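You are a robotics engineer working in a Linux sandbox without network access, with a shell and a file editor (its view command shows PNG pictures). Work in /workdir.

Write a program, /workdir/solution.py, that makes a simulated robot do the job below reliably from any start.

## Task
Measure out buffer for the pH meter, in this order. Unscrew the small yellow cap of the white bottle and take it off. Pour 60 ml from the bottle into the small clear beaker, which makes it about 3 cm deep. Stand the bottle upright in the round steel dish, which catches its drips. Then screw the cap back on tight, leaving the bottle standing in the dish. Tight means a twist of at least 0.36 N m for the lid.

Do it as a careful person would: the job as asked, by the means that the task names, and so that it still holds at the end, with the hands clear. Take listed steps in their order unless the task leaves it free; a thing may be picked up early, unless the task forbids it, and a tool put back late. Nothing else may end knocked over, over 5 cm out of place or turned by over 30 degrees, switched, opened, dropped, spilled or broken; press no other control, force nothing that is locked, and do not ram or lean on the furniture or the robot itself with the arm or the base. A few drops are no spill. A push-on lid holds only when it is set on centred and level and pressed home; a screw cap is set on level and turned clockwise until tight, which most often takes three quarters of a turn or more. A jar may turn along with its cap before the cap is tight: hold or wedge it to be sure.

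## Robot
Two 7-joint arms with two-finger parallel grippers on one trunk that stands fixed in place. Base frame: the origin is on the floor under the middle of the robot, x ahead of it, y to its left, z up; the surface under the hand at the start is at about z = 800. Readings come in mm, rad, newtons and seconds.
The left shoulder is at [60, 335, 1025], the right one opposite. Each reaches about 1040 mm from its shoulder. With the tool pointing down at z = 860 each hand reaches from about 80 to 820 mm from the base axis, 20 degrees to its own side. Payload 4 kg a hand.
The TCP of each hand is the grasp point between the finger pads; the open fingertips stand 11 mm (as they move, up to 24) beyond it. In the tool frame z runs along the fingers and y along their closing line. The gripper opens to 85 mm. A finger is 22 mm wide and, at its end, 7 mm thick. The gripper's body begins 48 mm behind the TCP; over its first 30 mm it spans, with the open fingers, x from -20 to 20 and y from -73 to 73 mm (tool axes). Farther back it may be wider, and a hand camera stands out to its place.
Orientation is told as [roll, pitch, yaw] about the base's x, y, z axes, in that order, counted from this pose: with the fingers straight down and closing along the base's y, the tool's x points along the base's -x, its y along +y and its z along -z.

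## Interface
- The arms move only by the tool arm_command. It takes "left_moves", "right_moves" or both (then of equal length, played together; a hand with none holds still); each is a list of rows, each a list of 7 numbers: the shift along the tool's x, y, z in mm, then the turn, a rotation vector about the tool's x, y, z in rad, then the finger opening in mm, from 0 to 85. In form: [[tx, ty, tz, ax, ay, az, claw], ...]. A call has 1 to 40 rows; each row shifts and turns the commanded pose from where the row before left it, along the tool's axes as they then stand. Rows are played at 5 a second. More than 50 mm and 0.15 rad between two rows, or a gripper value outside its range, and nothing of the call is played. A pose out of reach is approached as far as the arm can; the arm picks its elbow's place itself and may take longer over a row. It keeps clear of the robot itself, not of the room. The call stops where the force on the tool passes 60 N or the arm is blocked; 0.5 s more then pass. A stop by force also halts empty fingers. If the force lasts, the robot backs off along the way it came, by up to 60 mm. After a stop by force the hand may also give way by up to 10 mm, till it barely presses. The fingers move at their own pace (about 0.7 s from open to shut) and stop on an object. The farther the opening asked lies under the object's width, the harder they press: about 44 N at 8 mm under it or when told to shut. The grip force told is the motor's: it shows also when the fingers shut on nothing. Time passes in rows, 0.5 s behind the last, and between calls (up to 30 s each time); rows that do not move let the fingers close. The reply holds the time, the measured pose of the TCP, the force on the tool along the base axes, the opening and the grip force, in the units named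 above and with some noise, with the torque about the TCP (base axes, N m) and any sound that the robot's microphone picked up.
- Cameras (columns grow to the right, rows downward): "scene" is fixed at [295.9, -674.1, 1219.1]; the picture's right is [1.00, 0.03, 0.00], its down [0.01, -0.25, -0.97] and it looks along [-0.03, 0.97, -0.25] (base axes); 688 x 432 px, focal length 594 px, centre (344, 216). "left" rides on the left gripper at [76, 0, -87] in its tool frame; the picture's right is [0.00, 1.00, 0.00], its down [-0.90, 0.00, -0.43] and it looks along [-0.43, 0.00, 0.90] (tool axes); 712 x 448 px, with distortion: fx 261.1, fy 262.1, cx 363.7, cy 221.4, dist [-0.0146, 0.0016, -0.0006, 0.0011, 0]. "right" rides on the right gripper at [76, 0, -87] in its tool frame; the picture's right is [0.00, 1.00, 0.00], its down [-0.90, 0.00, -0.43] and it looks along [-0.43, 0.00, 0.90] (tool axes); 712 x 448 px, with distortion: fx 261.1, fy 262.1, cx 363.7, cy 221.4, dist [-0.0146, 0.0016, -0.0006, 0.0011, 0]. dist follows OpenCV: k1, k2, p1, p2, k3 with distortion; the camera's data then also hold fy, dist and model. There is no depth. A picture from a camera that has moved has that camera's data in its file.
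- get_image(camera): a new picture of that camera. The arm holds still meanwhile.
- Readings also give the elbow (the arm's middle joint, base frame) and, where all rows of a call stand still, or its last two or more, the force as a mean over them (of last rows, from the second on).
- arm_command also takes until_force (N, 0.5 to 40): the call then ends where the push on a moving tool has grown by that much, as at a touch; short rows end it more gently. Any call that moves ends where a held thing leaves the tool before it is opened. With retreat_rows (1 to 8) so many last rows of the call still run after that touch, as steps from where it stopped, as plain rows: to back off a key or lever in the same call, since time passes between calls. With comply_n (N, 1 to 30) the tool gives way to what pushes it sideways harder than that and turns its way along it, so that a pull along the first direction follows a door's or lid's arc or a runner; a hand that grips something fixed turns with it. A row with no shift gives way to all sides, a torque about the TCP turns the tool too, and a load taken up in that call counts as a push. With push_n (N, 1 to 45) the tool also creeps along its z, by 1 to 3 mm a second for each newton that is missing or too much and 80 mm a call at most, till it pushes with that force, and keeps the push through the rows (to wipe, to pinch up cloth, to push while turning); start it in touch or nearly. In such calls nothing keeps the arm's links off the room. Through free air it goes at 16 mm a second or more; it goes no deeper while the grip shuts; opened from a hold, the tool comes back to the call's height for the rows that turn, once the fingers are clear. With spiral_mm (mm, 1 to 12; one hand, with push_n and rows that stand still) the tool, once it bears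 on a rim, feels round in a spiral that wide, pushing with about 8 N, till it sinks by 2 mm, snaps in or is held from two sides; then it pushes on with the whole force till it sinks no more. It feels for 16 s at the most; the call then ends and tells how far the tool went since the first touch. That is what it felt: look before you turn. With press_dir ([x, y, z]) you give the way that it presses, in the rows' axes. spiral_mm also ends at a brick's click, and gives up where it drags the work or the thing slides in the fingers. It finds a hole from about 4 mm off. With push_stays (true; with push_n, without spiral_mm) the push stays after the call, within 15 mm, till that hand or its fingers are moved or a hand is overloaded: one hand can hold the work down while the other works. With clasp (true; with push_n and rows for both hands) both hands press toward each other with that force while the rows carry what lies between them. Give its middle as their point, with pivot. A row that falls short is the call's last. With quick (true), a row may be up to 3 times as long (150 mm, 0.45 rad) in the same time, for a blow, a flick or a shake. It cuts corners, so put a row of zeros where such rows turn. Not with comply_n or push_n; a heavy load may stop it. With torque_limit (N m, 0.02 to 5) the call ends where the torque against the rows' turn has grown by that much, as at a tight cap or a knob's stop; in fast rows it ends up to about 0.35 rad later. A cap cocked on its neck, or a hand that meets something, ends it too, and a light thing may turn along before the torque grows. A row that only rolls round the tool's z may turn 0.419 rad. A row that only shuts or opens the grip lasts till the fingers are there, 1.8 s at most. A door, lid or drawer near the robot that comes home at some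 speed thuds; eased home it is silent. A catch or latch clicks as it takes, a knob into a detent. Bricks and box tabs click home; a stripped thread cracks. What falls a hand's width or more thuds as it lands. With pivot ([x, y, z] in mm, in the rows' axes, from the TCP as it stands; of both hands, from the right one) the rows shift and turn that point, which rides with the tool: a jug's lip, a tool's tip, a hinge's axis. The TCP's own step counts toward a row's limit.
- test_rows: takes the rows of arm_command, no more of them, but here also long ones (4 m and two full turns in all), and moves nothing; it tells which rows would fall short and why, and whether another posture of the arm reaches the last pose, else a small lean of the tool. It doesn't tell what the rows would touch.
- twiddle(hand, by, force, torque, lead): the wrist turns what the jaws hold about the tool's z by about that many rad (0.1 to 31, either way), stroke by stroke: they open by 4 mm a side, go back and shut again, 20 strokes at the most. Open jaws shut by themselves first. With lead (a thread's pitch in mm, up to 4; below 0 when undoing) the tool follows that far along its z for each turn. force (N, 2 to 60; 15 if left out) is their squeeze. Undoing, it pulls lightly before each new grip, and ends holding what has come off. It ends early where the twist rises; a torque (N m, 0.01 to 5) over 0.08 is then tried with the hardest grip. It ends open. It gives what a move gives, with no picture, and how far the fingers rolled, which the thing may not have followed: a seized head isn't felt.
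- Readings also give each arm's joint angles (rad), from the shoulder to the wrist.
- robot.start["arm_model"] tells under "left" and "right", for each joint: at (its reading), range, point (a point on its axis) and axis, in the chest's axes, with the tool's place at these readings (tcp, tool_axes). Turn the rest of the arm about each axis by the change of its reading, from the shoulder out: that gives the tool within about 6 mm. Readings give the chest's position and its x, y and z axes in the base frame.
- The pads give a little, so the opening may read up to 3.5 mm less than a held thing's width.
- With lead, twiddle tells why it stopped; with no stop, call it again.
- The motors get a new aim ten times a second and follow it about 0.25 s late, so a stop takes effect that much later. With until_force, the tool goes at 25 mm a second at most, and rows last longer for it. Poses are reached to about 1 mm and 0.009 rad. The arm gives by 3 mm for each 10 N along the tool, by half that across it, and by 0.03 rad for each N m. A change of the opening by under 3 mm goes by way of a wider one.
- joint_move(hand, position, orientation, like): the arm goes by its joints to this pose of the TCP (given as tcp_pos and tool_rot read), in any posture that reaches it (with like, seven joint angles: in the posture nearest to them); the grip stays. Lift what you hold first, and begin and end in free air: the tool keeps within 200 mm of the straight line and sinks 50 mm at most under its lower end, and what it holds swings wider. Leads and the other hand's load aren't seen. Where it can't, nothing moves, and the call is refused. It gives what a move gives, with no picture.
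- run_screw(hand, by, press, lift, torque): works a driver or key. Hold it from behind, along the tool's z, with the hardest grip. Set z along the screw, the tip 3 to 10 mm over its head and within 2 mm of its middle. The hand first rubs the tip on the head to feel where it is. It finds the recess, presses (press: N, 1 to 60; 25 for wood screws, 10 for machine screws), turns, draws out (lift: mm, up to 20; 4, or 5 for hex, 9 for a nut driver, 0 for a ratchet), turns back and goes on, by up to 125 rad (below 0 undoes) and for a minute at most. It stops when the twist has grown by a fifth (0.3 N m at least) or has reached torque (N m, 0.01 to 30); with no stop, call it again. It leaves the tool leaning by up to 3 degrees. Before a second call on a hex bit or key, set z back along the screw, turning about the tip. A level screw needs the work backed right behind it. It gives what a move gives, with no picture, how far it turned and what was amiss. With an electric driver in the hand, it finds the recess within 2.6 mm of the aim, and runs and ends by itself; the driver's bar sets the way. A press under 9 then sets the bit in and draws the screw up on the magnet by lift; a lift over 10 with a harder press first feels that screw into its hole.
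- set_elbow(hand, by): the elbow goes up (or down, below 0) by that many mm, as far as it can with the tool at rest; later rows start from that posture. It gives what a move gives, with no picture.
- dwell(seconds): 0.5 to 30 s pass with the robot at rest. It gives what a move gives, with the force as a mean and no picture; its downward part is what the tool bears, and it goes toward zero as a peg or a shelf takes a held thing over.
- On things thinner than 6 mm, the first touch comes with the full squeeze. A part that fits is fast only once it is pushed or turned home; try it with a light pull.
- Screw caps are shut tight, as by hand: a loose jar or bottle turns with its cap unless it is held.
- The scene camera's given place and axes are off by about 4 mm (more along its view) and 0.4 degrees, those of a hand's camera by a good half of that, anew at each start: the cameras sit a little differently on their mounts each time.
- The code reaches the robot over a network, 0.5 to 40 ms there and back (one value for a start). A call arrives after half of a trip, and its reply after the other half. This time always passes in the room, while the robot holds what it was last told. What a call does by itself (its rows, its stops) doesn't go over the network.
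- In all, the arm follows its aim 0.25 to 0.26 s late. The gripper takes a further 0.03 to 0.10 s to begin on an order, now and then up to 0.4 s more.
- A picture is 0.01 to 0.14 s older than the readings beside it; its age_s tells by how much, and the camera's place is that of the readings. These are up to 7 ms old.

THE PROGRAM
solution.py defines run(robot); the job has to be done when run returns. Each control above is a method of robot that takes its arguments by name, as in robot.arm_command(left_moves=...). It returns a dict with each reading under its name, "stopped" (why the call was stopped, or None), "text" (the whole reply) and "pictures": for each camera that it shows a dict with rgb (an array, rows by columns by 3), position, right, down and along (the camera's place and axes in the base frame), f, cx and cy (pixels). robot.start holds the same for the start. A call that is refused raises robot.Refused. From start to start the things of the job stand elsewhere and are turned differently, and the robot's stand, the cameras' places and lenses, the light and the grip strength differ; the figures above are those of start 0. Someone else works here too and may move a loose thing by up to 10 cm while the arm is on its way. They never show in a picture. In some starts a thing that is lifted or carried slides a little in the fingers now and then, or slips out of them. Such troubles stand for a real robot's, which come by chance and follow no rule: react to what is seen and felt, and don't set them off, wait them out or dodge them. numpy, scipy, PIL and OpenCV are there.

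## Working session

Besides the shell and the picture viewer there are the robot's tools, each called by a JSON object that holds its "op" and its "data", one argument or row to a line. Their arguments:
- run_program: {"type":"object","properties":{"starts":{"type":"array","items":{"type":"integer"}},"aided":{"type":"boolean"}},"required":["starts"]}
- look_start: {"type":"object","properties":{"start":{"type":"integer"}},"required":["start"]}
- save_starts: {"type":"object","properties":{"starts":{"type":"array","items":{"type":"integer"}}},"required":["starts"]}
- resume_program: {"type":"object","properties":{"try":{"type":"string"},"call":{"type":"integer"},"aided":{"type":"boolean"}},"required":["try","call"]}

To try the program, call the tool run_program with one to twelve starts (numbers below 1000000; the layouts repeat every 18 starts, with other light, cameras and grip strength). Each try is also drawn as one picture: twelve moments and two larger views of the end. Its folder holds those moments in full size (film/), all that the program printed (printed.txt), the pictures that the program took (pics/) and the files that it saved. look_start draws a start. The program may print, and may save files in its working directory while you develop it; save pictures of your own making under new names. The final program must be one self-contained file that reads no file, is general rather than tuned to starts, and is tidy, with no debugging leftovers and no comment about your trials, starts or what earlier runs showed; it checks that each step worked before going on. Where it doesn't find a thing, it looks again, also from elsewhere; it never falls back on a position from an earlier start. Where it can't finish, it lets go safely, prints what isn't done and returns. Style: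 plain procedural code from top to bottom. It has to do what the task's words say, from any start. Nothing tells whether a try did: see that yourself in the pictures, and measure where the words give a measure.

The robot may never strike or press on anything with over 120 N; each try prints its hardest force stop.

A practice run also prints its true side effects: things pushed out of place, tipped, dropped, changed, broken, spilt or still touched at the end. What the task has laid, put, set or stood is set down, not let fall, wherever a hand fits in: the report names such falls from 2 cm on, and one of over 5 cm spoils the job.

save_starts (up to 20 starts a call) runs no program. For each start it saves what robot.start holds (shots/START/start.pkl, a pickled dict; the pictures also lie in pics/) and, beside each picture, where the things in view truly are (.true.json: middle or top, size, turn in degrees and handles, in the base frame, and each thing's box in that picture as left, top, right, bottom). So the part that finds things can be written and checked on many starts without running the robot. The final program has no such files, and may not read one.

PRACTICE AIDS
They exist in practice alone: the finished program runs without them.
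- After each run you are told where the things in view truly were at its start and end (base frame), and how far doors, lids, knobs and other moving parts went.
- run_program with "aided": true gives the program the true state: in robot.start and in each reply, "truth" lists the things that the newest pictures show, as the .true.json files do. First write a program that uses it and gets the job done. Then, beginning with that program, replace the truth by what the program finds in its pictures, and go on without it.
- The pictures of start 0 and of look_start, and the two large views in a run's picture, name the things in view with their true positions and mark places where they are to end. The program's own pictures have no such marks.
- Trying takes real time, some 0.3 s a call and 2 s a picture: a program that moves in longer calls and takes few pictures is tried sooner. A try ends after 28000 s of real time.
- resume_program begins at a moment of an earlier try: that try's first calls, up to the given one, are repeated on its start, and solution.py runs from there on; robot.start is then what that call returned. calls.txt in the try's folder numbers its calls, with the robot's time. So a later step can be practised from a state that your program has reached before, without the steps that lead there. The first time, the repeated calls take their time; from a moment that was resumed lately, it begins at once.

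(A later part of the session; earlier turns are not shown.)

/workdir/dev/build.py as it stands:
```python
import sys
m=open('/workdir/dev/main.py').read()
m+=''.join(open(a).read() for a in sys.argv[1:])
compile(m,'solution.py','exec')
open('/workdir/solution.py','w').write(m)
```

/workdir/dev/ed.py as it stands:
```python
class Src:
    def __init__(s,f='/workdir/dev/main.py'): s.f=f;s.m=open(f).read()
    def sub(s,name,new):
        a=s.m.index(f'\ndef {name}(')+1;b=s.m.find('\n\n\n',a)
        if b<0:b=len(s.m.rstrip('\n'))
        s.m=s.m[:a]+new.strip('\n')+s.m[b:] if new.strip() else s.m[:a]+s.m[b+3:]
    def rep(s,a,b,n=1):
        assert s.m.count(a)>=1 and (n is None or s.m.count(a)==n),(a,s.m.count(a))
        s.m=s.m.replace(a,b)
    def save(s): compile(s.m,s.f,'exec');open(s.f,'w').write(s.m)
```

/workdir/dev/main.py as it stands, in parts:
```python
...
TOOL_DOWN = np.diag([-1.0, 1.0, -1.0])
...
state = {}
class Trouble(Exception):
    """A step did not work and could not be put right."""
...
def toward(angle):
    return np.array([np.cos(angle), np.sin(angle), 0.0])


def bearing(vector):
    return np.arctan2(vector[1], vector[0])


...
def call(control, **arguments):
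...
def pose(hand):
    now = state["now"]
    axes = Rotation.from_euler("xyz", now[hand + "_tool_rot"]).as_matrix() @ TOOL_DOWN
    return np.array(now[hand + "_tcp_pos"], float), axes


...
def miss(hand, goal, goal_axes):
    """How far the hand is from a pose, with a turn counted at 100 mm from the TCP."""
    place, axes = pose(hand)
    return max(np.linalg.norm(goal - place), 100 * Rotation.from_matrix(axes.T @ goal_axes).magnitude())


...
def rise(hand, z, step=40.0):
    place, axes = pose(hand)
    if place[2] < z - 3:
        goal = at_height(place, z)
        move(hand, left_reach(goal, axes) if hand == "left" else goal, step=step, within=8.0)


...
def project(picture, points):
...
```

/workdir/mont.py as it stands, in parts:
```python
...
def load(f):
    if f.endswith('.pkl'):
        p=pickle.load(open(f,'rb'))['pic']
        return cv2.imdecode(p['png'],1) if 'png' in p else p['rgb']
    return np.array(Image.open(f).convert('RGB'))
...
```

```bash
cd /workdir/dev && cp main.py main_027.py && cat > e40.py <<'EOF'
from ed import Src
s=Src()
s.sub('swing','''
def swing(hand, goal, axes, posture):
    """Go by the joints, in free air, into a given posture; if no way is found, try again from a little higher."""
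    angles = Rotation.from_matrix(axes @ TOOL_DOWN.T).as_euler("xyz")
    for _ in range(3):
        try:
            call("joint_move", hand=hand, position=goal.tolist(), orientation=angles.tolist(), like=posture)
        except state["robot"].Refused:
            rise(hand, pose(hand)[0][2] + 15)
            continue
        if miss(hand, goal, axes) < 8:
            return
    raise Trouble(f"the {hand} arm did not swing to {goal.round()}")
''')
s.save()
EOF
python3 e40.py && cd .. && python3 dev/build.py && python3 -m pyflakes solution.py 2>&1 | head; python3 - <<'EOF'
import ast,re
src=open('/workdir/solution.py').read()
t=ast.parse(src)
names=[n.name for n in t.body if isinstance(n,(ast.FunctionDef,ast.ClassDef))]
for n in t.body:
    if isinstance(n,ast.Assign):
        for x in ast.walk(n.targets[0]):
            if isinstance(x,ast.Name): names.append(x.id)
print([n for n in names if len(re.findall(r'\b'+n+r'\b',src))<2])
print(max(len(l) for l in src.splitlines()))
EOF
grep -n "truth\|open(\|print(" solution.py; ls; grep -rn "found no way" --include=*.txt . | head -5
```

```text
python3.13: No module named pyflakes
['run']
124
1127:            print(f"Trouble: {trouble}")
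1142:            print(f"Trouble while letting go: {trouble}")
1156:        print("Not done: " + ", ".join(name for _, name in steps))
1158:        print(f"Not done: the beaker holds about {state['poured']:.0f} ml instead of {DOSE:.0f}")
1160:        print(f"Done: about {state['poured']:.0f} ml poured, and the bottle stands capped in the dish")
crop.py
dev
kin.py
mont.py
pics
reach.py
runs
shots
solution.py
start0
summ.py
./runs/026_start47/printed.txt:1:Trouble: it found no way there; nothing moved
```

```bash
cd /workdir && head -8 runs/026_start47/calls.txt | cut -c1-260; head -5 runs/026_start47/printed.txt | cut -c1-300; ls runs/026_start47; cat summ.py | head -40
```

```text
1 4.2 s joint_move
2 4.2 s get_image
3 6.2 s joint_move
4 6.2 s get_image
5 7.7 s arm_command
6 7.7 s get_image
7 9.3 s arm_command
8 9.3 s get_image
Trouble: it found no way there; nothing moved
[10] t=14.7 recover
[24] t=27.6 stand_on_bench
   [67] find_vessel beaker [ 584.36 -255.22  800.  ] err [ 1.36 -5.22  0.  ]
rest:59.3 Done: about 59 ml poured, and the bottle stands capped in the dish
calls.txt
film
film.png
pics
printed.txt
s002_right.pkl
s004_left.pkl
s006_right.pkl
s008_left.pkl
s014_right.pkl
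s016_right.pkl
s018_right.pkl
s020_right.pkl
s022_right.pkl
s024_right.pkl
s026_right.pkl
s028_right.pkl
s030_right.pkl
s032_right.pkl
s034_right.pkl
s037_right.pkl
s039_left.pkl
s045_left.pkl
s052_right.pkl
s055_left.pkl
s056_right.pkl
s058_left.pkl
s059_right.pkl
s061_left.pkl
s062_right.pkl
s064_left.pkl
s065_right.pkl
s067_left.pkl
s068_right.pkl
s070_left.pkl
s071_right.pkl
s073_left.pkl
s074_right.pkl
s076_left.pkl
s077_right.pkl
s079_left.pkl
s080_right.pkl
s082_left.pkl
s083_right.pkl
s085_left.pkl
s086_right.pkl
s088_left.pkl
s089_left.pkl
s090_left.pkl
s091_left.pkl
s092_right.pkl
s094_left.pkl
s095_left.pkl
s096_left.pkl
s097_left.pkl
s100_left.pkl
s104_right.pkl
s107_left.pkl
s108_right.pkl
s110_left.pkl
s111_right.pkl
s113_right.pkl
s115_right.pkl
s117_right.pkl
s120_right.pkl
s121_left.pkl
s125_left.pkl
s128_left.pkl
s130_left.pkl
s133_right.pkl
s136_left.pkl
s144_right.pkl
s148_right.pkl
solution.py
state010.pkl
state024.pkl
state043.pkl
state050.pkl
state101.pkl
state121.pkl
state132.pkl
import pickle,json,glob,numpy as np,sys
from PIL import Image
for i in range(18):
    s=pickle.load(open(f'shots/{i}/start.pkl','rb'))
    th={}
    for c in ['scene','left','right']:
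        for t in json.load(open(f'shots/{i}/pics/000_{c}.true.json'))['things']:
            th.setdefault(t['name'],t)
    print(i,s['left_tcp_pos'],s['right_tcp_pos'],s['left_tool_rot'],s['chest position'],s['pictures']['scene']['position'],s['pictures']['scene']['along'],s['pictures']['scene']['f'],s['pictures']['left']['f'])
    for n in ['buffer bottle','lid','beaker','catch dish']:
        t=th.get(n)
        print('    ',n,t and (t['centre'],t['size'],t['yaw'],t['foot_top_z']))
    print('    ',[n for n in th if n not in ['buffer bottle','lid','beaker','catch dish']])
for k in range(3):
    W=Image.new('RGB',(712*3,448*6))
    for j in range(6):
        s=pickle.load(open(f'shots/{k*6+j}/start.pkl','rb'))
        for m,c in enumerate(['scene','left','right']):
            W.paste(Image.fromarray(s['pictures'][c]['rgb']),(712*m,448*j))
    W.resize((1602,2016)).save(f'pics/over{k}.png')
```

{"op": "run_program", "data": {
  "starts": [300,301,302,303,304,305,312,313,314,315,316,317]
}}

```text
start 300: the program ran to its end; ended at 262 s after 176 calls; force stops 0; side effects: none; picture: runs/027_start300/film.png
truly, at the start (base frame, mm): buffer bottle middle [302.0, -289.0, 894.0], turned -7.0 degrees; beaker middle [475.0, -429.0, 835.0], turned -161.0 degrees; catch dish middle [453.0, 32.0, 823.0], turned -89.0 degrees; lid middle [302.0, -289.0, 983.0], turned -7.0 degrees; brass eyelet middle [600.0, -80.0, 802.0], turned 90.0 degrees; shoulder pad middle [640.0, 73.0, 806.0]; brass eyelet middle [630.0, -125.0, 802.0], turned 90.0 degrees; brass eyelet middle [600.0, -170.0, 802.0], turned 90.0 degrees; tread block middle [630.0, -500.0, 806.0], turned -95.0 degrees; tread block middle [630.0, -410.0, 806.0], turned -87.0 degrees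; lot card middle [620.0, -630.0, 801.0], turned -180.0 degrees; eyelet press ram middle [820.0, -170.0, 937.0], slid to -0.0 (shut 0.0, open 42.0)
truly, at the end (base frame, mm): buffer bottle middle [444.0, 47.0, 898.0], turned 2.0 degrees; beaker middle [475.0, -429.0, 835.0], turned -161.0 degrees; catch dish middle [453.0, 32.0, 823.0], turned -89.0 degrees; lid middle [444.0, 47.0, 987.0], turned -52.0 degrees; brass eyelet middle [600.0, -80.0, 802.0], turned 90.0 degrees; brass eyelet middle [630.0, -125.0, 802.0], turned 90.0 degrees; brass eyelet middle [600.0, -170.0, 802.0], turned 90.0 degrees; shoulder pad middle [640.0, 73.0, 806.0]; leather tab middle [590.0, -280.0, 802.0], turned -90.0 degrees; eyelet press ram middle [820.0, -170.0, 937.0], slid to -0.0 (shut 0.0, open 42.0); leather tab middle [660.0, -280.0, 802.0], turned -90.0 degrees; needle detector sense dial middle [809.0, 139.0, 872.0], turned to 0.0 degrees (shut 0.0, open 60.0); shoulder pad middle [640.0, 263.0, 806.0]
truly, parts that move: eyelet press ram slides from 0 (shut) to 42 (open) mm: -0 at the start, -0 to -0 on the way, -0 at the end; hardness tester power switch turns from -7 (shut) to 7 (open) degrees: -7 at the start, -7 to -7 on the way, -7 at the end; hardness tester head slides from 0 (shut) to 70 (open) mm: 68.9 at the start, 68.9 to 68.9 on the way, 68.9 at the end; needle detector sense dial turns from 0 (shut) to 60 (open) degrees: 0 at the start, 0 to 0 on the way, 0 at the end
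Trouble: stopped in row 7 (right hand): the held thing left the tool; the commanded pose is now the measured one
Done: about 57 ml poured, and the bottle stands capped in the dish

start 301: the program ran to its end; ended at 242 s after 145 calls; force stops 0; side effects: none; picture: runs/027_start301/film.png
truly, at the start (base frame, mm): buffer bottle middle [516.0, 160.0, 894.0], turned 14.0 degrees; beaker middle [341.0, 33.0, 835.0], turned -94.0 degrees; catch dish middle [394.0, 453.0, 823.0], turned -83.0 degrees; lid middle [516.0, 160.0, 983.0], turned 14.0 degrees; brass eyelet middle [600.0, -130.0, 802.0], turned 90.0 degrees; shoulder pad middle [640.0, 23.0, 806.0]; brass eyelet middle [630.0, -175.0, 802.0], turned 90.0 degrees; brass eyelet middle [600.0, -220.0, 802.0], turned 90.0 degrees
truly, at the end (base frame, mm): buffer bottle middle [387.0, 456.0, 898.0], turned 25.0 degrees; beaker middle [341.0, 33.0, 835.0], turned -94.0 degrees; catch dish middle [394.0, 453.0, 823.0], turned -83.0 degrees; lid middle [387.0, 456.0, 987.0], turned 1.0 degrees; shade card middle [630.0, 410.0, 802.0], turned -90.0 degrees; shoulder pad middle [640.0, 213.0, 806.0]; calibration tile middle [620.0, 540.0, 806.0], turned 90.0 degrees
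truly, parts that move: needle detector sense dial turns from 0 (shut) to 60 (open) degrees: 0 at the start, 0 to 0 on the way, 0 at the end; needle detector power switch turns from -7 (shut) to 7 (open) degrees: -7 at the start, -7 to -7 on the way, -7 at the end; plating gauge power switch turns from -7 (shut) to 7 (open) degrees: -7 at the start, -7 to -7 on the way, -7 at the end; colour meter power switch turns from -7 (shut) to 7 (open) degrees: -7 at the start, -7 to -7 on the way, -7 at the end; colour meter read button slides from 0 (shut) to 3 (open) mm: -0 at the start, -0 to -0 on the way, -0 at the end; bag sealer seconds dial turns from 0 (shut) to 120 (open) degrees: 0 at the start, 0 to 0 on the way, 0 at the end
Done: about 58 ml poured, and the bottle stands capped in the dish

start 302: the program ran to its end; ended at 214 s after 128 calls; force stops 0; side effects: none; picture: runs/027_start302/film.png
truly, at the start (base frame, mm): buffer bottle middle [448.0, 78.0, 894.0], turned 166.0 degrees; beaker middle [489.0, -256.0, 835.0], turned 159.0 degrees; catch dish middle [405.0, 389.0, 823.0], turned 50.0 degrees; lid middle [448.0, 78.0, 983.0], turned 166.0 degrees
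truly, at the end (base frame, mm): buffer bottle middle [401.0, 391.0, 898.0], turned 171.0 degrees; beaker middle [489.0, -256.0, 835.0], turned 159.0 degrees; catch dish middle [405.0, 389.0, 823.0], turned 49.0 degrees; lid middle [401.0, 391.0, 987.0], turned 133.0 degrees; shoulder pad middle [690.0, 213.0, 806.0]; shade card middle [680.0, 410.0, 802.0], turned -90.0 degrees; calibration tile middle [670.0, 540.0, 806.0], turned 90.0 degrees
truly, parts that move: needle detector sense dial turns from 0 (shut) to 60 (open) degrees: 0 at the start, 0 to 0 on the way, 0 at the end; plating gauge power switch turns from -7 (shut) to 7 (open) degrees: -7 at the start, -7 to -7 on the way, -7 at the end; colour meter power switch turns from -7 (shut) to 7 (open) degrees: -7 at the start, -7 to -7 on the way, -7 at the end; eyelet press ram slides from 0 (shut) to 42 (open) mm: -0 at the start, -0 to -0 on the way, -0 at the end; needle detector power switch turns from -7 (shut) to 7 (open) degrees: -7 at the start, -7 to -7 on the way, -7 at the end
Done: about 58 ml poured, and the bottle stands capped in the dish

start 303: the program ran to its end; ended at 209 s after 147 calls; force stops 0; side effects: none; picture: runs/027_start303/film.png
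truly, at the start (base frame, mm): buffer bottle middle [487.0, -78.0, 894.0], turned -44.0 degrees; beaker middle [288.0, -144.0, 835.0], turned 157.0 degrees; catch dish middle [445.0, 164.0, 823.0], turned -64.0 degrees; lid middle [487.0, -78.0, 983.0], turned -44.0 degrees; brass eyelet middle [600.0, -180.0, 802.0], turned 90.0 degrees; brass eyelet middle [600.0, -270.0, 802.0], turned 90.0 degrees; brass eyelet middle [630.0, -225.0, 802.0], turned 90.0 degrees; leather tab middle [590.0, -380.0, 802.0], turned -90.0 degrees; shoulder pad middle [640.0, 163.0, 806.0]; shoulder pad middle [640.0, -27.0, 806.0]
truly, at the end (base frame, mm): buffer bottle middle [443.0, 163.0, 898.0], turned -29.0 degrees; beaker middle [288.0, -144.0, 835.0], turned 157.0 degrees; catch dish middle [445.0, 164.0, 823.0], turned -64.0 degrees; lid middle [443.0, 163.0, 987.0], turned -118.0 degrees; shoulder pad middle [640.0, 163.0, 806.0]; shoulder pad middle [640.0, -27.0, 806.0]; needle detector sense dial middle [809.0, 39.0, 872.0], turned to 0.0 degrees (shut 0.0, open 60.0); shade card middle [630.0, 360.0, 802.0], turned -90.0 degrees; brass eyelet middle [630.0, -225.0, 802.0], turned 90.0 degrees; needle detector power switch middle [817.0, 244.0, 867.0], turned to -7.0 degrees (shut -7.0, open 7.0); brass eyelet middle [600.0, -270.0, 802.0], turned 90.0 degrees
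truly, parts that move: eyelet press ram slides from 0 (shut) to 42 (open) mm: -0 at the start, -0 to -0 on the way, -0 at the end; eyelet press lever turns from 0 (shut) to 70 (open) degrees: -0 at the start, -0 to -0 on the way, -0 at the end; needle detector sense dial turns from 0 (shut) to 60 (open) degrees: 0 at the start, 0 to 0 on the way, 0 at the end; needle detector power switch turns from -7 (shut) to 7 (open) degrees: -7 at the start, -7 to -7 on the way, -7 at the end; colour meter read button slides from 0 (shut) to 3 (open) mm: -0 at the start, -0 to -0 on the way, -0 at the end; colour meter power switch turns from -7 (shut) to 7 (open) degrees: -7 at the start, -7 to -7 on the way, -7 at the end; plating gauge power switch turns from -7 (shut) to 7 (open) degrees: -7 at the start, -7 to -7 on the way, -7 at the end
Done: about 61 ml poured, and the bottle stands capped in the dish

start 304: the program ran to its end; ended at 234 s after 164 calls; force stops 0; side effects: none; picture: runs/027_start304/film.png
truly, at the start (base frame, mm): buffer bottle middle [367.0, -278.0, 894.0], turned -157.0 degrees; beaker middle [492.0, -262.0, 835.0], turned 2.0 degrees; catch dish middle [419.0, 172.0, 823.0], turned -172.0 degrees; lid middle [367.0, -278.0, 983.0], turned -157.0 degrees; shoulder pad middle [690.0, 23.0, 806.0]
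truly, at the end (base frame, mm): buffer bottle middle [417.0, 170.0, 898.0], turned -138.0 degrees; beaker middle [492.0, -262.0, 835.0], turned 2.0 degrees; catch dish middle [419.0, 172.0, 823.0], turned -173.0 degrees; lid middle [417.0, 170.0, 987.0], turned 148.0 degrees; shoulder pad middle [690.0, 23.0, 806.0]; shoulder pad middle [690.0, 213.0, 806.0]; brass eyelet middle [650.0, -130.0, 802.0], turned 90.0 degrees; brass eyelet middle [680.0, -175.0, 802.0], turned 90.0 degrees; brass eyelet middle [650.0, -220.0, 802.0], turned 90.0 degrees; needle detector sense dial middle [859.0, 89.0, 872.0], turned to 0.0 degrees (shut 0.0, open 60.0)
truly, parts that move: eyelet press ram slides from 0 (shut) to 42 (open) mm: -0 at the start, -0 to -0 on the way, -0 at the end; needle detector sense dial turns from 0 (shut) to 60 (open) degrees: 0 at the start, 0 to 0 on the way, 0 at the end; needle detector power switch turns from -7 (shut) to 7 (open) degrees: -7 at the start, -7 to -7 on the way, -7 at the end; colour meter read button slides from 0 (shut) to 3 (open) mm: -0 at the start, -0 to -0 on the way, -0 at the end
Done: about 63 ml poured, and the bottle stands capped in the dish

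start 305: the program ran to its end; ended at 231 s after 152 calls; force stops 0; side effects: none; picture: runs/027_start305/film.png
truly, at the start (base frame, mm): buffer bottle middle [372.0, -71.0, 894.0], turned -12.0 degrees; beaker middle [423.0, -290.0, 835.0], turned 150.0 degrees; catch dish middle [470.0, 106.0, 823.0], turned -13.0 degrees; lid middle [372.0, -71.0, 983.0], turned -12.0 degrees; shoulder pad middle [690.0, 23.0, 806.0]; shoulder pad middle [690.0, 213.0, 806.0]; brass eyelet middle [650.0, -130.0, 802.0], turned 90.0 degrees; needle detector sense dial middle [859.0, 89.0, 872.0], turned to 0.0 degrees (shut 0.0, open 60.0); brass eyelet middle [680.0, -175.0, 802.0], turned 90.0 degrees; brass eyelet middle [650.0, -220.0, 802.0], turned 90.0 degrees
truly, at the end (base frame, mm): buffer bottle middle [469.0, 112.0, 898.0], turned -27.0 degrees; beaker middle [423.0, -290.0, 835.0], turned 150.0 degrees; catch dish middle [470.0, 106.0, 823.0], turned -13.0 degrees; lid middle [469.0, 112.0, 987.0], turned -44.0 degrees; shoulder pad middle [690.0, 23.0, 806.0]; shoulder pad middle [690.0, 213.0, 806.0]; needle detector sense dial middle [859.0, 89.0, 872.0], turned to 0.0 degrees (shut 0.0, open 60.0)
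truly, parts that move: needle detector sense dial turns from 0 (shut) to 60 (open) degrees: 0 at the start, 0 to 0 on the way, 0 at the end; needle detector power switch turns from -7 (shut) to 7 (open) degrees: -7 at the start, -7 to -7 on the way, -7 at the end
Done: about 60 ml poured, and the bottle stands capped in the dish

start 312: the program ran to its end; ended at 226 s after 151 calls; force stops 0; side effects: none; picture: runs/027_start312/film.png
truly, at the start (base frame, mm): buffer bottle middle [393.0, -133.0, 894.0], turned -66.0 degrees; beaker middle [459.0, -447.0, 835.0], turned 114.0 degrees; catch dish middle [346.0, 175.0, 823.0], turned 9.0 degrees; lid middle [393.0, -133.0, 983.0], turned -66.0 degrees; shoulder pad middle [640.0, 23.0, 806.0]; shoulder pad middle [640.0, 213.0, 806.0]; needle detector sense dial middle [809.0, 89.0, 872.0], turned to 0.0 degrees (shut 0.0, open 60.0); brass eyelet middle [600.0, -130.0, 802.0], turned 90.0 degrees; brass eyelet middle [630.0, -175.0, 802.0], turned 90.0 degrees; brass eyelet middle [600.0, -220.0, 802.0], turned 90.0 degrees; leather tab middle [590.0, -330.0, 802.0], turned -90.0 degrees; eyelet press ram middle [820.0, -220.0, 937.0], slid to -0.0 (shut 0.0, open 42.0); needle detector power switch middle [817.0, 294.0, 867.0], turned to -7.0 degrees (shut -7.0, open 7.0)
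truly, at the end (base frame, mm): buffer bottle middle [345.0, 179.0, 898.0], turned -51.0 degrees; beaker middle [459.0, -447.0, 835.0], turned 114.0 degrees; catch dish middle [346.0, 175.0, 823.0], turned 9.0 degrees; lid middle [345.0, 179.0, 987.0], turned -135.0 degrees; shoulder pad middle [640.0, 23.0, 806.0]; shoulder pad middle [640.0, 213.0, 806.0]; brass eyelet middle [600.0, -130.0, 802.0], turned 90.0 degrees; brass eyelet middle [630.0, -175.0, 802.0], turned 90.0 degrees
truly, parts that move: needle detector sense dial turns from 0 (shut) to 60 (open) degrees: 0 at the start, 0 to 0 on the way, 0 at the end; eyelet press ram slides from 0 (shut) to 42 (open) mm: -0 at the start, -0 to -0 on the way, -0 at the end; needle detector power switch turns from -7 (shut) to 7 (open) degrees: -7 at the start, -7 to -7 on the way, -7 at the end; colour meter read button slides from 0 (shut) to 3 (open) mm: -0 at the start, -0 to -0 on the way, -0 at the end; hardness tester power switch turns from -7 (shut) to 7 (open) degrees: -7 at the start, -7 to -7 on the way, -7 at the end; hardness tester head slides from 0 (shut) to 70 (open) mm: 68.9 at the start, 68.9 to 68.9 on the way, 68.9 at the end; colour meter power switch turns from -7 (shut) to 7 (open) degrees: -7 at the start, -7 to -7 on the way, -7 at the end
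Done: about 62 ml poured, and the bottle stands capped in the dish

start 313: the program ran to its end; ended at 245 s after 155 calls; force stops 0; side effects: none; picture: runs/027_start313/film.png
truly, at the start (base frame, mm): buffer bottle middle [573.0, -211.0, 894.0], turned -56.0 degrees; beaker middle [436.0, -275.0, 835.0], turned 123.0 degrees; catch dish middle [423.0, 351.0, 823.0], turned -141.0 degrees; lid middle [573.0, -211.0, 983.0], turned -56.0 degrees; leather tab middle [640.0, -380.0, 802.0], turned -90.0 degrees; brass eyelet middle [650.0, -270.0, 802.0], turned 90.0 degrees; tread block middle [680.0, -510.0, 806.0], turned -87.0 degrees; leather tab middle [710.0, -380.0, 802.0], turned -90.0 degrees; brass eyelet middle [680.0, -225.0, 802.0], turned 90.0 degrees; brass eyelet middle [650.0, -180.0, 802.0], turned 90.0 degrees
truly, at the end (base frame, mm): buffer bottle middle [420.0, 362.0, 898.0], turned -22.0 degrees; beaker middle [436.0, -275.0, 835.0], turned 122.0 degrees; catch dish middle [423.0, 351.0, 823.0], turned -141.0 degrees; lid middle [420.0, 362.0, 987.0], turned -29.0 degrees; shade card middle [680.0, 360.0, 802.0], turned -90.0 degrees; shoulder pad middle [690.0, 163.0, 806.0]; calibration tile middle [670.0, 490.0, 806.0], turned 90.0 degrees
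truly, parts that move: eyelet press ram slides from 0 (shut) to 42 (open) mm: -0 at the start, -0 to -0 on the way, -0 at the end; needle detector sense dial turns from 0 (shut) to 60 (open) degrees: 0 at the start, 0 to 0 on the way, 0 at the end; needle detector power switch turns from -7 (shut) to 7 (open) degrees: -7 at the start, -7 to -7 on the way, -7 at the end; inspection bench second door turns from 0 (shut) to 100 (open) degrees: 0 at the start, 0 to 0 on the way, 0 at the end
Done: about 60 ml poured, and the bottle stands capped in the dish

start 314: the program ran to its end; ended at 243 s after 166 calls; force stops 0; side effects: none; picture: runs/027_start314/film.png
truly, at the start (base frame, mm): buffer bottle middle [483.0, -207.0, 894.0], turned 156.0 degrees; beaker middle [533.0, -457.0, 835.0], turned 141.0 degrees; catch dish middle [380.0, 331.0, 823.0], turned -168.0 degrees; lid middle [483.0, -207.0, 983.0], turned 156.0 degrees; leather tab middle [590.0, -330.0, 802.0], turned -90.0 degrees
truly, at the end (base frame, mm): buffer bottle middle [377.0, 335.0, 898.0], turned -174.0 degrees; beaker middle [533.0, -457.0, 835.0], turned 141.0 degrees; catch dish middle [380.0, 331.0, 823.0], turned -168.0 degrees; lid middle [377.0, 335.0, 987.0], turned 166.0 degrees; shoulder pad middle [640.0, 213.0, 806.0]; shade card middle [630.0, 410.0, 802.0], turned -90.0 degrees; shoulder pad middle [640.0, 23.0, 806.0]; calibration tile middle [620.0, 540.0, 806.0], turned 90.0 degrees; needle detector power switch middle [817.0, 294.0, 867.0], turned to -7.0 degrees (shut -7.0, open 7.0)
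truly, parts that move: eyelet press ram slides from 0 (shut) to 42 (open) mm: -0 at the start, -0 to -0 on the way, -0 at the end; needle detector sense dial turns from 0 (shut) to 60 (open) degrees: 0 at the start, 0 to 0 on the way, 0 at the end; hardness tester head slides from 0 (shut) to 70 (open) mm: 68.9 at the start, 68.9 to 68.9 on the way, 68.9 at the end; eyelet press lever turns from 0 (shut) to 70 (open) degrees: -0 at the start, -0 to -0 on the way, -0 at the end; needle detector power switch turns from -7 (shut) to 7 (open) degrees: -7 at the start, -7 to -7 on the way, -7 at the end
Done: about 59 ml poured, and the bottle stands capped in the dish

start 315: the program ran to its end; ended at 218 s after 143 calls; force stops 0; side effects: none; picture: runs/027_start315/film.png
truly, at the start (base frame, mm): buffer bottle middle [439.0, -11.0, 894.0], turned -17.0 degrees; beaker middle [281.0, -132.0, 835.0], turned -83.0 degrees; catch dish middle [423.0, 334.0, 823.0], turned -54.0 degrees; lid middle [439.0, -11.0, 983.0], turned -17.0 degrees; brass eyelet middle [600.0, -130.0, 802.0], turned 90.0 degrees; brass eyelet middle [600.0, -220.0, 802.0], turned 90.0 degrees; brass eyelet middle [630.0, -175.0, 802.0], turned 90.0 degrees; shoulder pad middle [640.0, 23.0, 806.0]; leather tab middle [590.0, -330.0, 802.0], turned -90.0 degrees; leather tab middle [660.0, -330.0, 802.0], turned -90.0 degrees; eyelet press ram middle [820.0, -220.0, 937.0], slid to -0.0 (shut 0.0, open 42.0)
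truly, at the end (base frame, mm): buffer bottle middle [419.0, 337.0, 898.0], turned -12.0 degrees; beaker middle [281.0, -132.0, 835.0], turned -83.0 degrees; catch dish middle [423.0, 334.0, 823.0], turned -54.0 degrees; lid middle [419.0, 337.0, 987.0], turned 1.0 degrees; shoulder pad middle [640.0, 213.0, 806.0]; shade card middle [630.0, 410.0, 802.0], turned -90.0 degrees; shoulder pad middle [640.0, 23.0, 806.0]; needle detector power switch middle [817.0, 293.0, 867.0], turned to -7.0 degrees (shut -7.0, open 7.0); calibration tile middle [620.0, 540.0, 806.0], turned 90.0 degrees; needle detector sense dial middle [809.0, 88.0, 872.0], turned to 0.0 degrees (shut 0.0, open 60.0)
truly, parts that move: eyelet press ram slides from 0 (shut) to 42 (open) mm: -0 at the start, -0 to -0 on the way, -0 at the end; needle detector sense dial turns from 0 (shut) to 60 (open) degrees: 0 at the start, 0 to 0 on the way, 0 at the end; needle detector power switch turns from -7 (shut) to 7 (open) degrees: -7 at the start, -7 to -7 on the way, -7 at the end; colour meter read button slides from 0 (shut) to 3 (open) mm: -0 at the start, -0 to -0 on the way, -0 at the end
Done: about 58 ml poured, and the bottle stands capped in the dish

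start 316: the program ran to its end; ended at 209 s after 135 calls; force stops 0; side effects: none; picture: runs/027_start316/film.png
truly, at the start (base frame, mm): buffer bottle middle [303.0, -142.0, 894.0], turned -153.0 degrees; beaker middle [528.0, -268.0, 835.0], turned 83.0 degrees; catch dish middle [425.0, 242.0, 823.0], turned -45.0 degrees; lid middle [303.0, -142.0, 983.0], turned -153.0 degrees
truly, at the end (base frame, mm): buffer bottle middle [424.0, 244.0, 898.0], turned -164.0 degrees; beaker middle [528.0, -268.0, 835.0], turned 83.0 degrees; catch dish middle [425.0, 242.0, 823.0], turned -45.0 degrees; lid middle [424.0, 244.0, 987.0], turned -154.0 degrees; shoulder pad middle [640.0, 213.0, 806.0]; shoulder pad middle [640.0, 23.0, 806.0]; needle detector sense dial middle [809.0, 89.0, 872.0], turned to 0.0 degrees (shut 0.0, open 60.0); shade card middle [630.0, 410.0, 802.0], turned -90.0 degrees; brass eyelet middle [600.0, -130.0, 802.0], turned 90.0 degrees; needle detector power switch middle [817.0, 294.0, 867.0], turned to -7.0 degrees (shut -7.0, open 7.0)
truly, parts that move: eyelet press ram slides from 0 (shut) to 42 (open) mm: -0 at the start, -0 to -0 on the way, -0 at the end; needle detector sense dial turns from 0 (shut) to 60 (open) degrees: 0 at the start, 0 to 0 on the way, 0 at the end; eyelet press lever turns from 0 (shut) to 70 (open) degrees: -0 at the start, -0 to -0 on the way, -0 at the end; needle detector power switch turns from -7 (shut) to 7 (open) degrees: -7 at the start, -7 to -7 on the way, -7 at the end
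Done: about 59 ml poured, and the bottle stands capped in the dish

start 317: the program ran to its end; ended at 226 s after 153 calls; force stops 0; side effects: none; picture: runs/027_start317/film.png
truly, at the start (base frame, mm): buffer bottle middle [410.0, -164.0, 894.0], turned 95.0 degrees; beaker middle [583.0, -250.0, 835.0], turned -18.0 degrees; catch dish middle [445.0, 316.0, 823.0], turned 129.0 degrees; lid middle [410.0, -164.0, 983.0], turned 95.0 degrees
truly, at the end (base frame, mm): buffer bottle middle [443.0, 327.0, 898.0], turned 95.0 degrees; beaker middle [583.0, -250.0, 835.0], turned -18.0 degrees; catch dish middle [445.0, 316.0, 823.0], turned 129.0 degrees; lid middle [443.0, 327.0, 987.0], turned 105.0 degrees; shoulder pad middle [690.0, 213.0, 806.0]; shade card middle [680.0, 410.0, 802.0], turned -90.0 degrees; shoulder pad middle [690.0, 23.0, 806.0]; needle detector power switch middle [867.0, 293.0, 867.0], turned to -7.0 degrees (shut -7.0, open 7.0); calibration tile middle [670.0, 540.0, 806.0], turned 90.0 degrees
truly, parts that move: hardness tester power switch turns from -7 (shut) to 7 (open) degrees: -7 at the start, -7 to -7 on the way, -7 at the end; needle detector sense dial turns from 0 (shut) to 60 (open) degrees: 0 at the start, 0 to 0 on the way, 0 at the end; needle detector power switch turns from -7 (shut) to 7 (open) degrees: -7 at the start, -7 to -7 on the way, -7 at the end
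Done: about 59 ml poured, and the bottle stands capped in the dish
```

View /workdir/runs/027_start300/film.png

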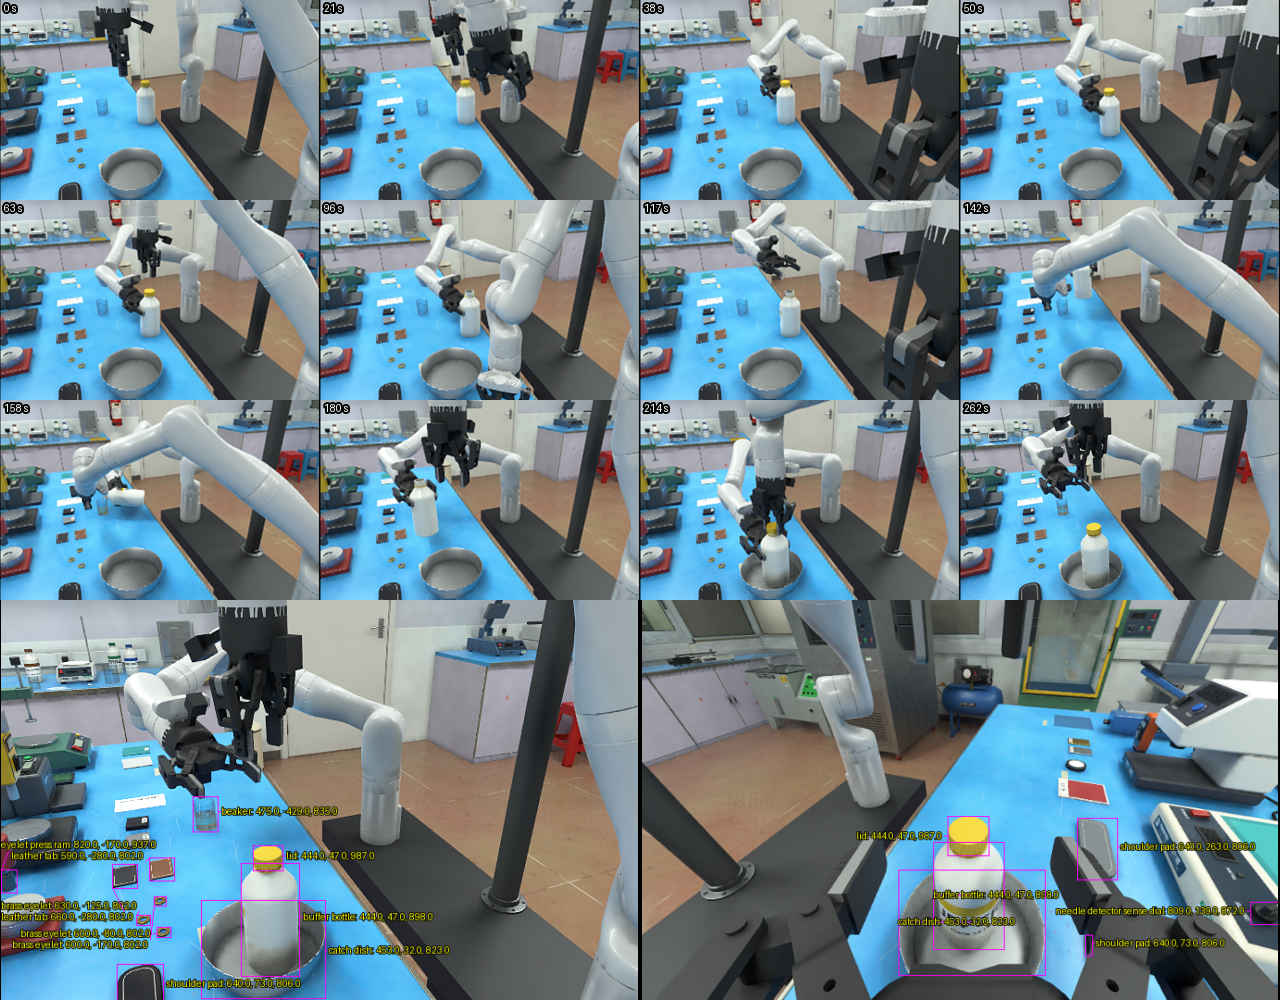

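```bash
cd /workdir && cat runs/027_start300/calls.txt | awk '{printf "%s:%s:%s ", $1,$2,$4}' | fold -w 200; echo; ls runs/027_start300/pics | grep png | tr '\n' ' '; ls runs/027_start300/film
```

```text
1:15.5:joint_move 2:15.6:get_image 3:17.9:joint_move 4:17.9:get_image 5:19.4:arm_command 6:19.4:get_image 7:21.0:arm_command 8:21.0:get_image 9:26.9:arm_command 10:32.1:joint_move 11:33.2:arm_command 
12:33.2:get_image 13:34.4:arm_command 14:34.5:get_image 15:35.4:arm_command 16:36.2:arm_command 17:36.9:arm_command 18:37.0:get_image 19:38.3:arm_command 20:39.1:arm_command 21:39.1:get_image 22:40.7:
arm_command 23:40.7:get_image 24:42.4:arm_command 25:42.4:get_image 26:44.4:arm_command 27:44.5:get_image 28:46.0:arm_command 29:46.1:get_image 30:50.3:arm_command 31:50.3:get_image 32:52.5:arm_comman
d 33:52.6:get_image 34:53.7:arm_command 35:53.8:get_image 36:54.5:arm_command 37:55.9:arm_command 38:55.9:get_image 39:60.7:arm_command 40:60.8:get_image 41:62.9:arm_command 42:64.4:arm_command 43:65.
2:arm_command 44:84.9:twiddle 45:86.2:arm_command 46:90.4:arm_command 47:90.5:get_image 48:94.1:arm_command 49:96.0:arm_command 50:97.2:arm_command 51:99.5:arm_command 52:109.3:joint_move 53:111.3:arm
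_command 54:112.4:arm_command 55:114.0:arm_command 56:114.9:arm_command 57:116.8:arm_command 58:117.6:arm_command 59:118.9:arm_command 60:119.7:arm_command 61:120.8:arm_command 62:120.8:get_image 63:1
22.1:arm_command 64:122.2:get_image 65:123.2:arm_command 66:123.9:arm_command 67:124.7:arm_command 68:125.4:arm_command 69:125.5:get_image 70:126.8:arm_command 71:127.6:arm_command 72:128.3:arm_comman
d 73:128.4:get_image 74:129.9:arm_command 75:130.0:get_image 76:131.3:arm_command 77:131.4:get_image 78:133.4:arm_command 79:133.4:get_image 80:136.2:arm_command 81:141.9:arm_command 82:142.6:arm_comm
and 83:142.6:get_image 84:142.7:get_image 85:145.1:arm_command 86:145.2:get_image 87:145.3:get_image 88:147.1:arm_command 89:147.1:get_image 90:147.2:get_image 91:148.7:arm_command 92:148.8:get_image 
93:148.9:get_image 94:149.9:arm_command 95:149.9:get_image 96:150.1:get_image 97:150.8:arm_command 98:150.9:get_image 99:150.9:get_image 100:151.7:arm_command 101:151.8:get_image 102:151.8:get_image 1
03:152.6:arm_command 104:152.7:get_image 105:152.8:get_image 106:153.6:arm_command 107:153.6:get_image 108:153.7:get_image 109:154.5:arm_command 110:154.6:get_image 111:154.7:get_image 112:155.5:arm_c
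ommand 113:155.5:get_image 114:155.9:get_image 115:156.3:get_image 116:156.4:get_image 117:157.2:arm_command 118:157.2:get_image 119:157.4:get_image 120:158.2:arm_command 121:158.2:get_image 122:158.6
:get_image 123:159.0:get_image 124:159.4:get_image 125:160.5:arm_command 126:166.0:dwell 127:166.0:get_image 128:170.5:arm_command 129:172.3:arm_command 130:175.2:arm_command 131:175.3:get_image 132:1
79.0:arm_command 133:179.8:arm_command 134:179.9:get_image 135:180.0:get_image 136:181.9:arm_command 137:182.0:get_image 138:182.1:get_image 139:186.9:arm_command 140:186.9:get_image 141:189.8:arm_com
mand 142:189.8:get_image 143:191.0:arm_command 144:191.0:get_image 145:192.4:arm_command 146:193.8:arm_command 147:193.8:get_image 148:193.9:get_image 149:195.5:arm_command 150:196.4:arm_command 151:1
97.2:arm_command 152:197.2:get_image 153:198.7:arm_command 154:199.5:arm_command 155:199.5:get_image 156:200.5:arm_command 157:200.5:get_image 158:202.9:arm_command 159:204.2:arm_command 160:204.3:get
_image 161:207.6:arm_command 162:208.4:arm_command 163:208.4:get_image 164:209.4:arm_command 165:213.6:arm_command 166:214.7:arm_command 167:215.4:arm_command 168:253.8:twiddle 169:255.2:arm_command 1
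70:256.2:arm_command 171:256.2:get_image 172:257.4:arm_command 173:259.7:arm_command 174:261.2:arm_command 175:261.2:get_image 176:262.4:arm_command 
000_left.png 000_right.png 000_scene.png 003_right.png 005_left.png 007_right.png 010_left.png 016_right.png 018_right.png 022_right.png 026_right.png 028_right.png 030_right.png 033_right.png 035_right.png 038_right.png 040_right.png 042_right.png 046_right.png 048_left.png 058_left.png 076_right.png 078_right.png 084_right.png 088_right.png 091_right.png 093_right.png 095_right.png 100_left.png 101_right.png 103_left.png 104_right.png 106_left.png 107_right.png 109_left.png 110_right.png 113_left.png 114_right.png 116_left.png 117_right.png 119_left.png 120_right.png 122_left.png 123_right.png 125_left.png 126_right.png 128_left.png 129_right.png 131_left.png 132_left.png 133_left.png 134_right.png 136_left.png 137_right.png 140_left.png 141_left.png 142_left.png 143_left.png 146_left.png 151_right.png 155_left.png 156_right.png 158_left.png 159_right.png 161_right.png 164_right.png 166_right.png 169_right.png 170_left.png 174_left.png 177_left.png 180_left.png 183_right.png 186_left.png 196_right.png 200_right.png 00_0s.png
01_21s.png
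02_38s.png
03_50s.png
04_63s.png
05_96s.png
06_117s.png
07_142s.png
08_158s.png
09_180s.png
10_214s.png
11_262s.png
```

```bash
cd /workdir && cat runs/027_start300/pics/140_left.json | head -c 900; echo; cat > dev/t40.py <<'EOF'
import sys,glob,json,re,os,numpy as np,cv2
sys.path.insert(0,'/workdir/dev')
import main as M
from PIL import Image
run=sys.argv[1]
beak=json.loads(sys.argv[2])
tiles=[]
for st,b in beak.items():
    d=f'/workdir/runs/{run}_start{st}'
    calls=[l.split() for l in open(d+'/calls.txt')]
    dw=[int(c[0]) for c in calls if c[-1]=='dwell'][-1]
    n=sum(1 for c in calls if c[-1]=='get_image' and int(c[0])<=dw+1)
    files=sorted(f for f in glob.glob(d+'/pics/*.png') if not os.path.basename(f).startswith('000'))
    f=files[n-1]
    j=json.load(open(f[:-4]+'.json'))
    j={k:(np.array(v,float) if isinstance(v,list) else v) for k,v in j.items()}
    im=np.array(Image.open(f).convert('RGB'))
    B=np.array([b[0],b[1],800.])
    c=M.project(j,B+[0,0,35]);S=3;h=55
    x0,y0=int(c[0])-h,int(c[1])-h
    t=cv2.resize(im[y0:y0+2*h,x0:x0+2*h],None,fx=S,fy=S,interpolation=cv2.INTER_CUBIC)
    a0=M.bearing(j['position']-B)
    for depth,col in((0,(255,255,255)),(30,(255,0,0)),(40,(255,255,0))):
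        for s in(-1,1):
            p=[M.project(j,B+r*M.toward(a0+s*np.pi/2)+[0,0,3.5+depth]) for r in(24,32)]
            p=[tuple(((q-[x0,y0]+.5)*S).astype(int).tolist()) for q in p]
            cv2.line(t,p[0],p[1],col,1)
    cv2.putText(t,f'{st} {os.path.basename(f)}',(4,14),0,.5,(0,0,0),1)
    tiles.append(t)
while len(tiles)%4:tiles.append(tiles[0]*0)
Image.fromarray(np.vstack([np.hstack(tiles[i:i+4]) for i in range(0,len(tiles),4)])).save(f'/workdir/pics/levels_{run}.png')
EOF
python3 dev/t40.py 027 '{"300":[475,-429],"301":[341,33],"302":[489,-256],"303":[288,-144],"304":[492,-262],"305":[423,-290],"312":[459,-447],"313":[436,-275],"314":[533,-457],"315":[281,-132],"316":[528,-268],"317":[583,-250]}'
```

```text
{"position": [470.2, -265.1, 995.2], "right": [-0.0202, 0.6456, -0.7633], "down": [0.8896, 0.3602, 0.2811], "along": [0.4564, -0.6734, -0.5815], "f": 261.1, "cx": 363.7, "cy": 221.4, "fy": 262.1, "dist": [-0.0146, 0.0016, -0.0006, 0.0011, 0], "model": "radial", "age_s": 0.041}
```

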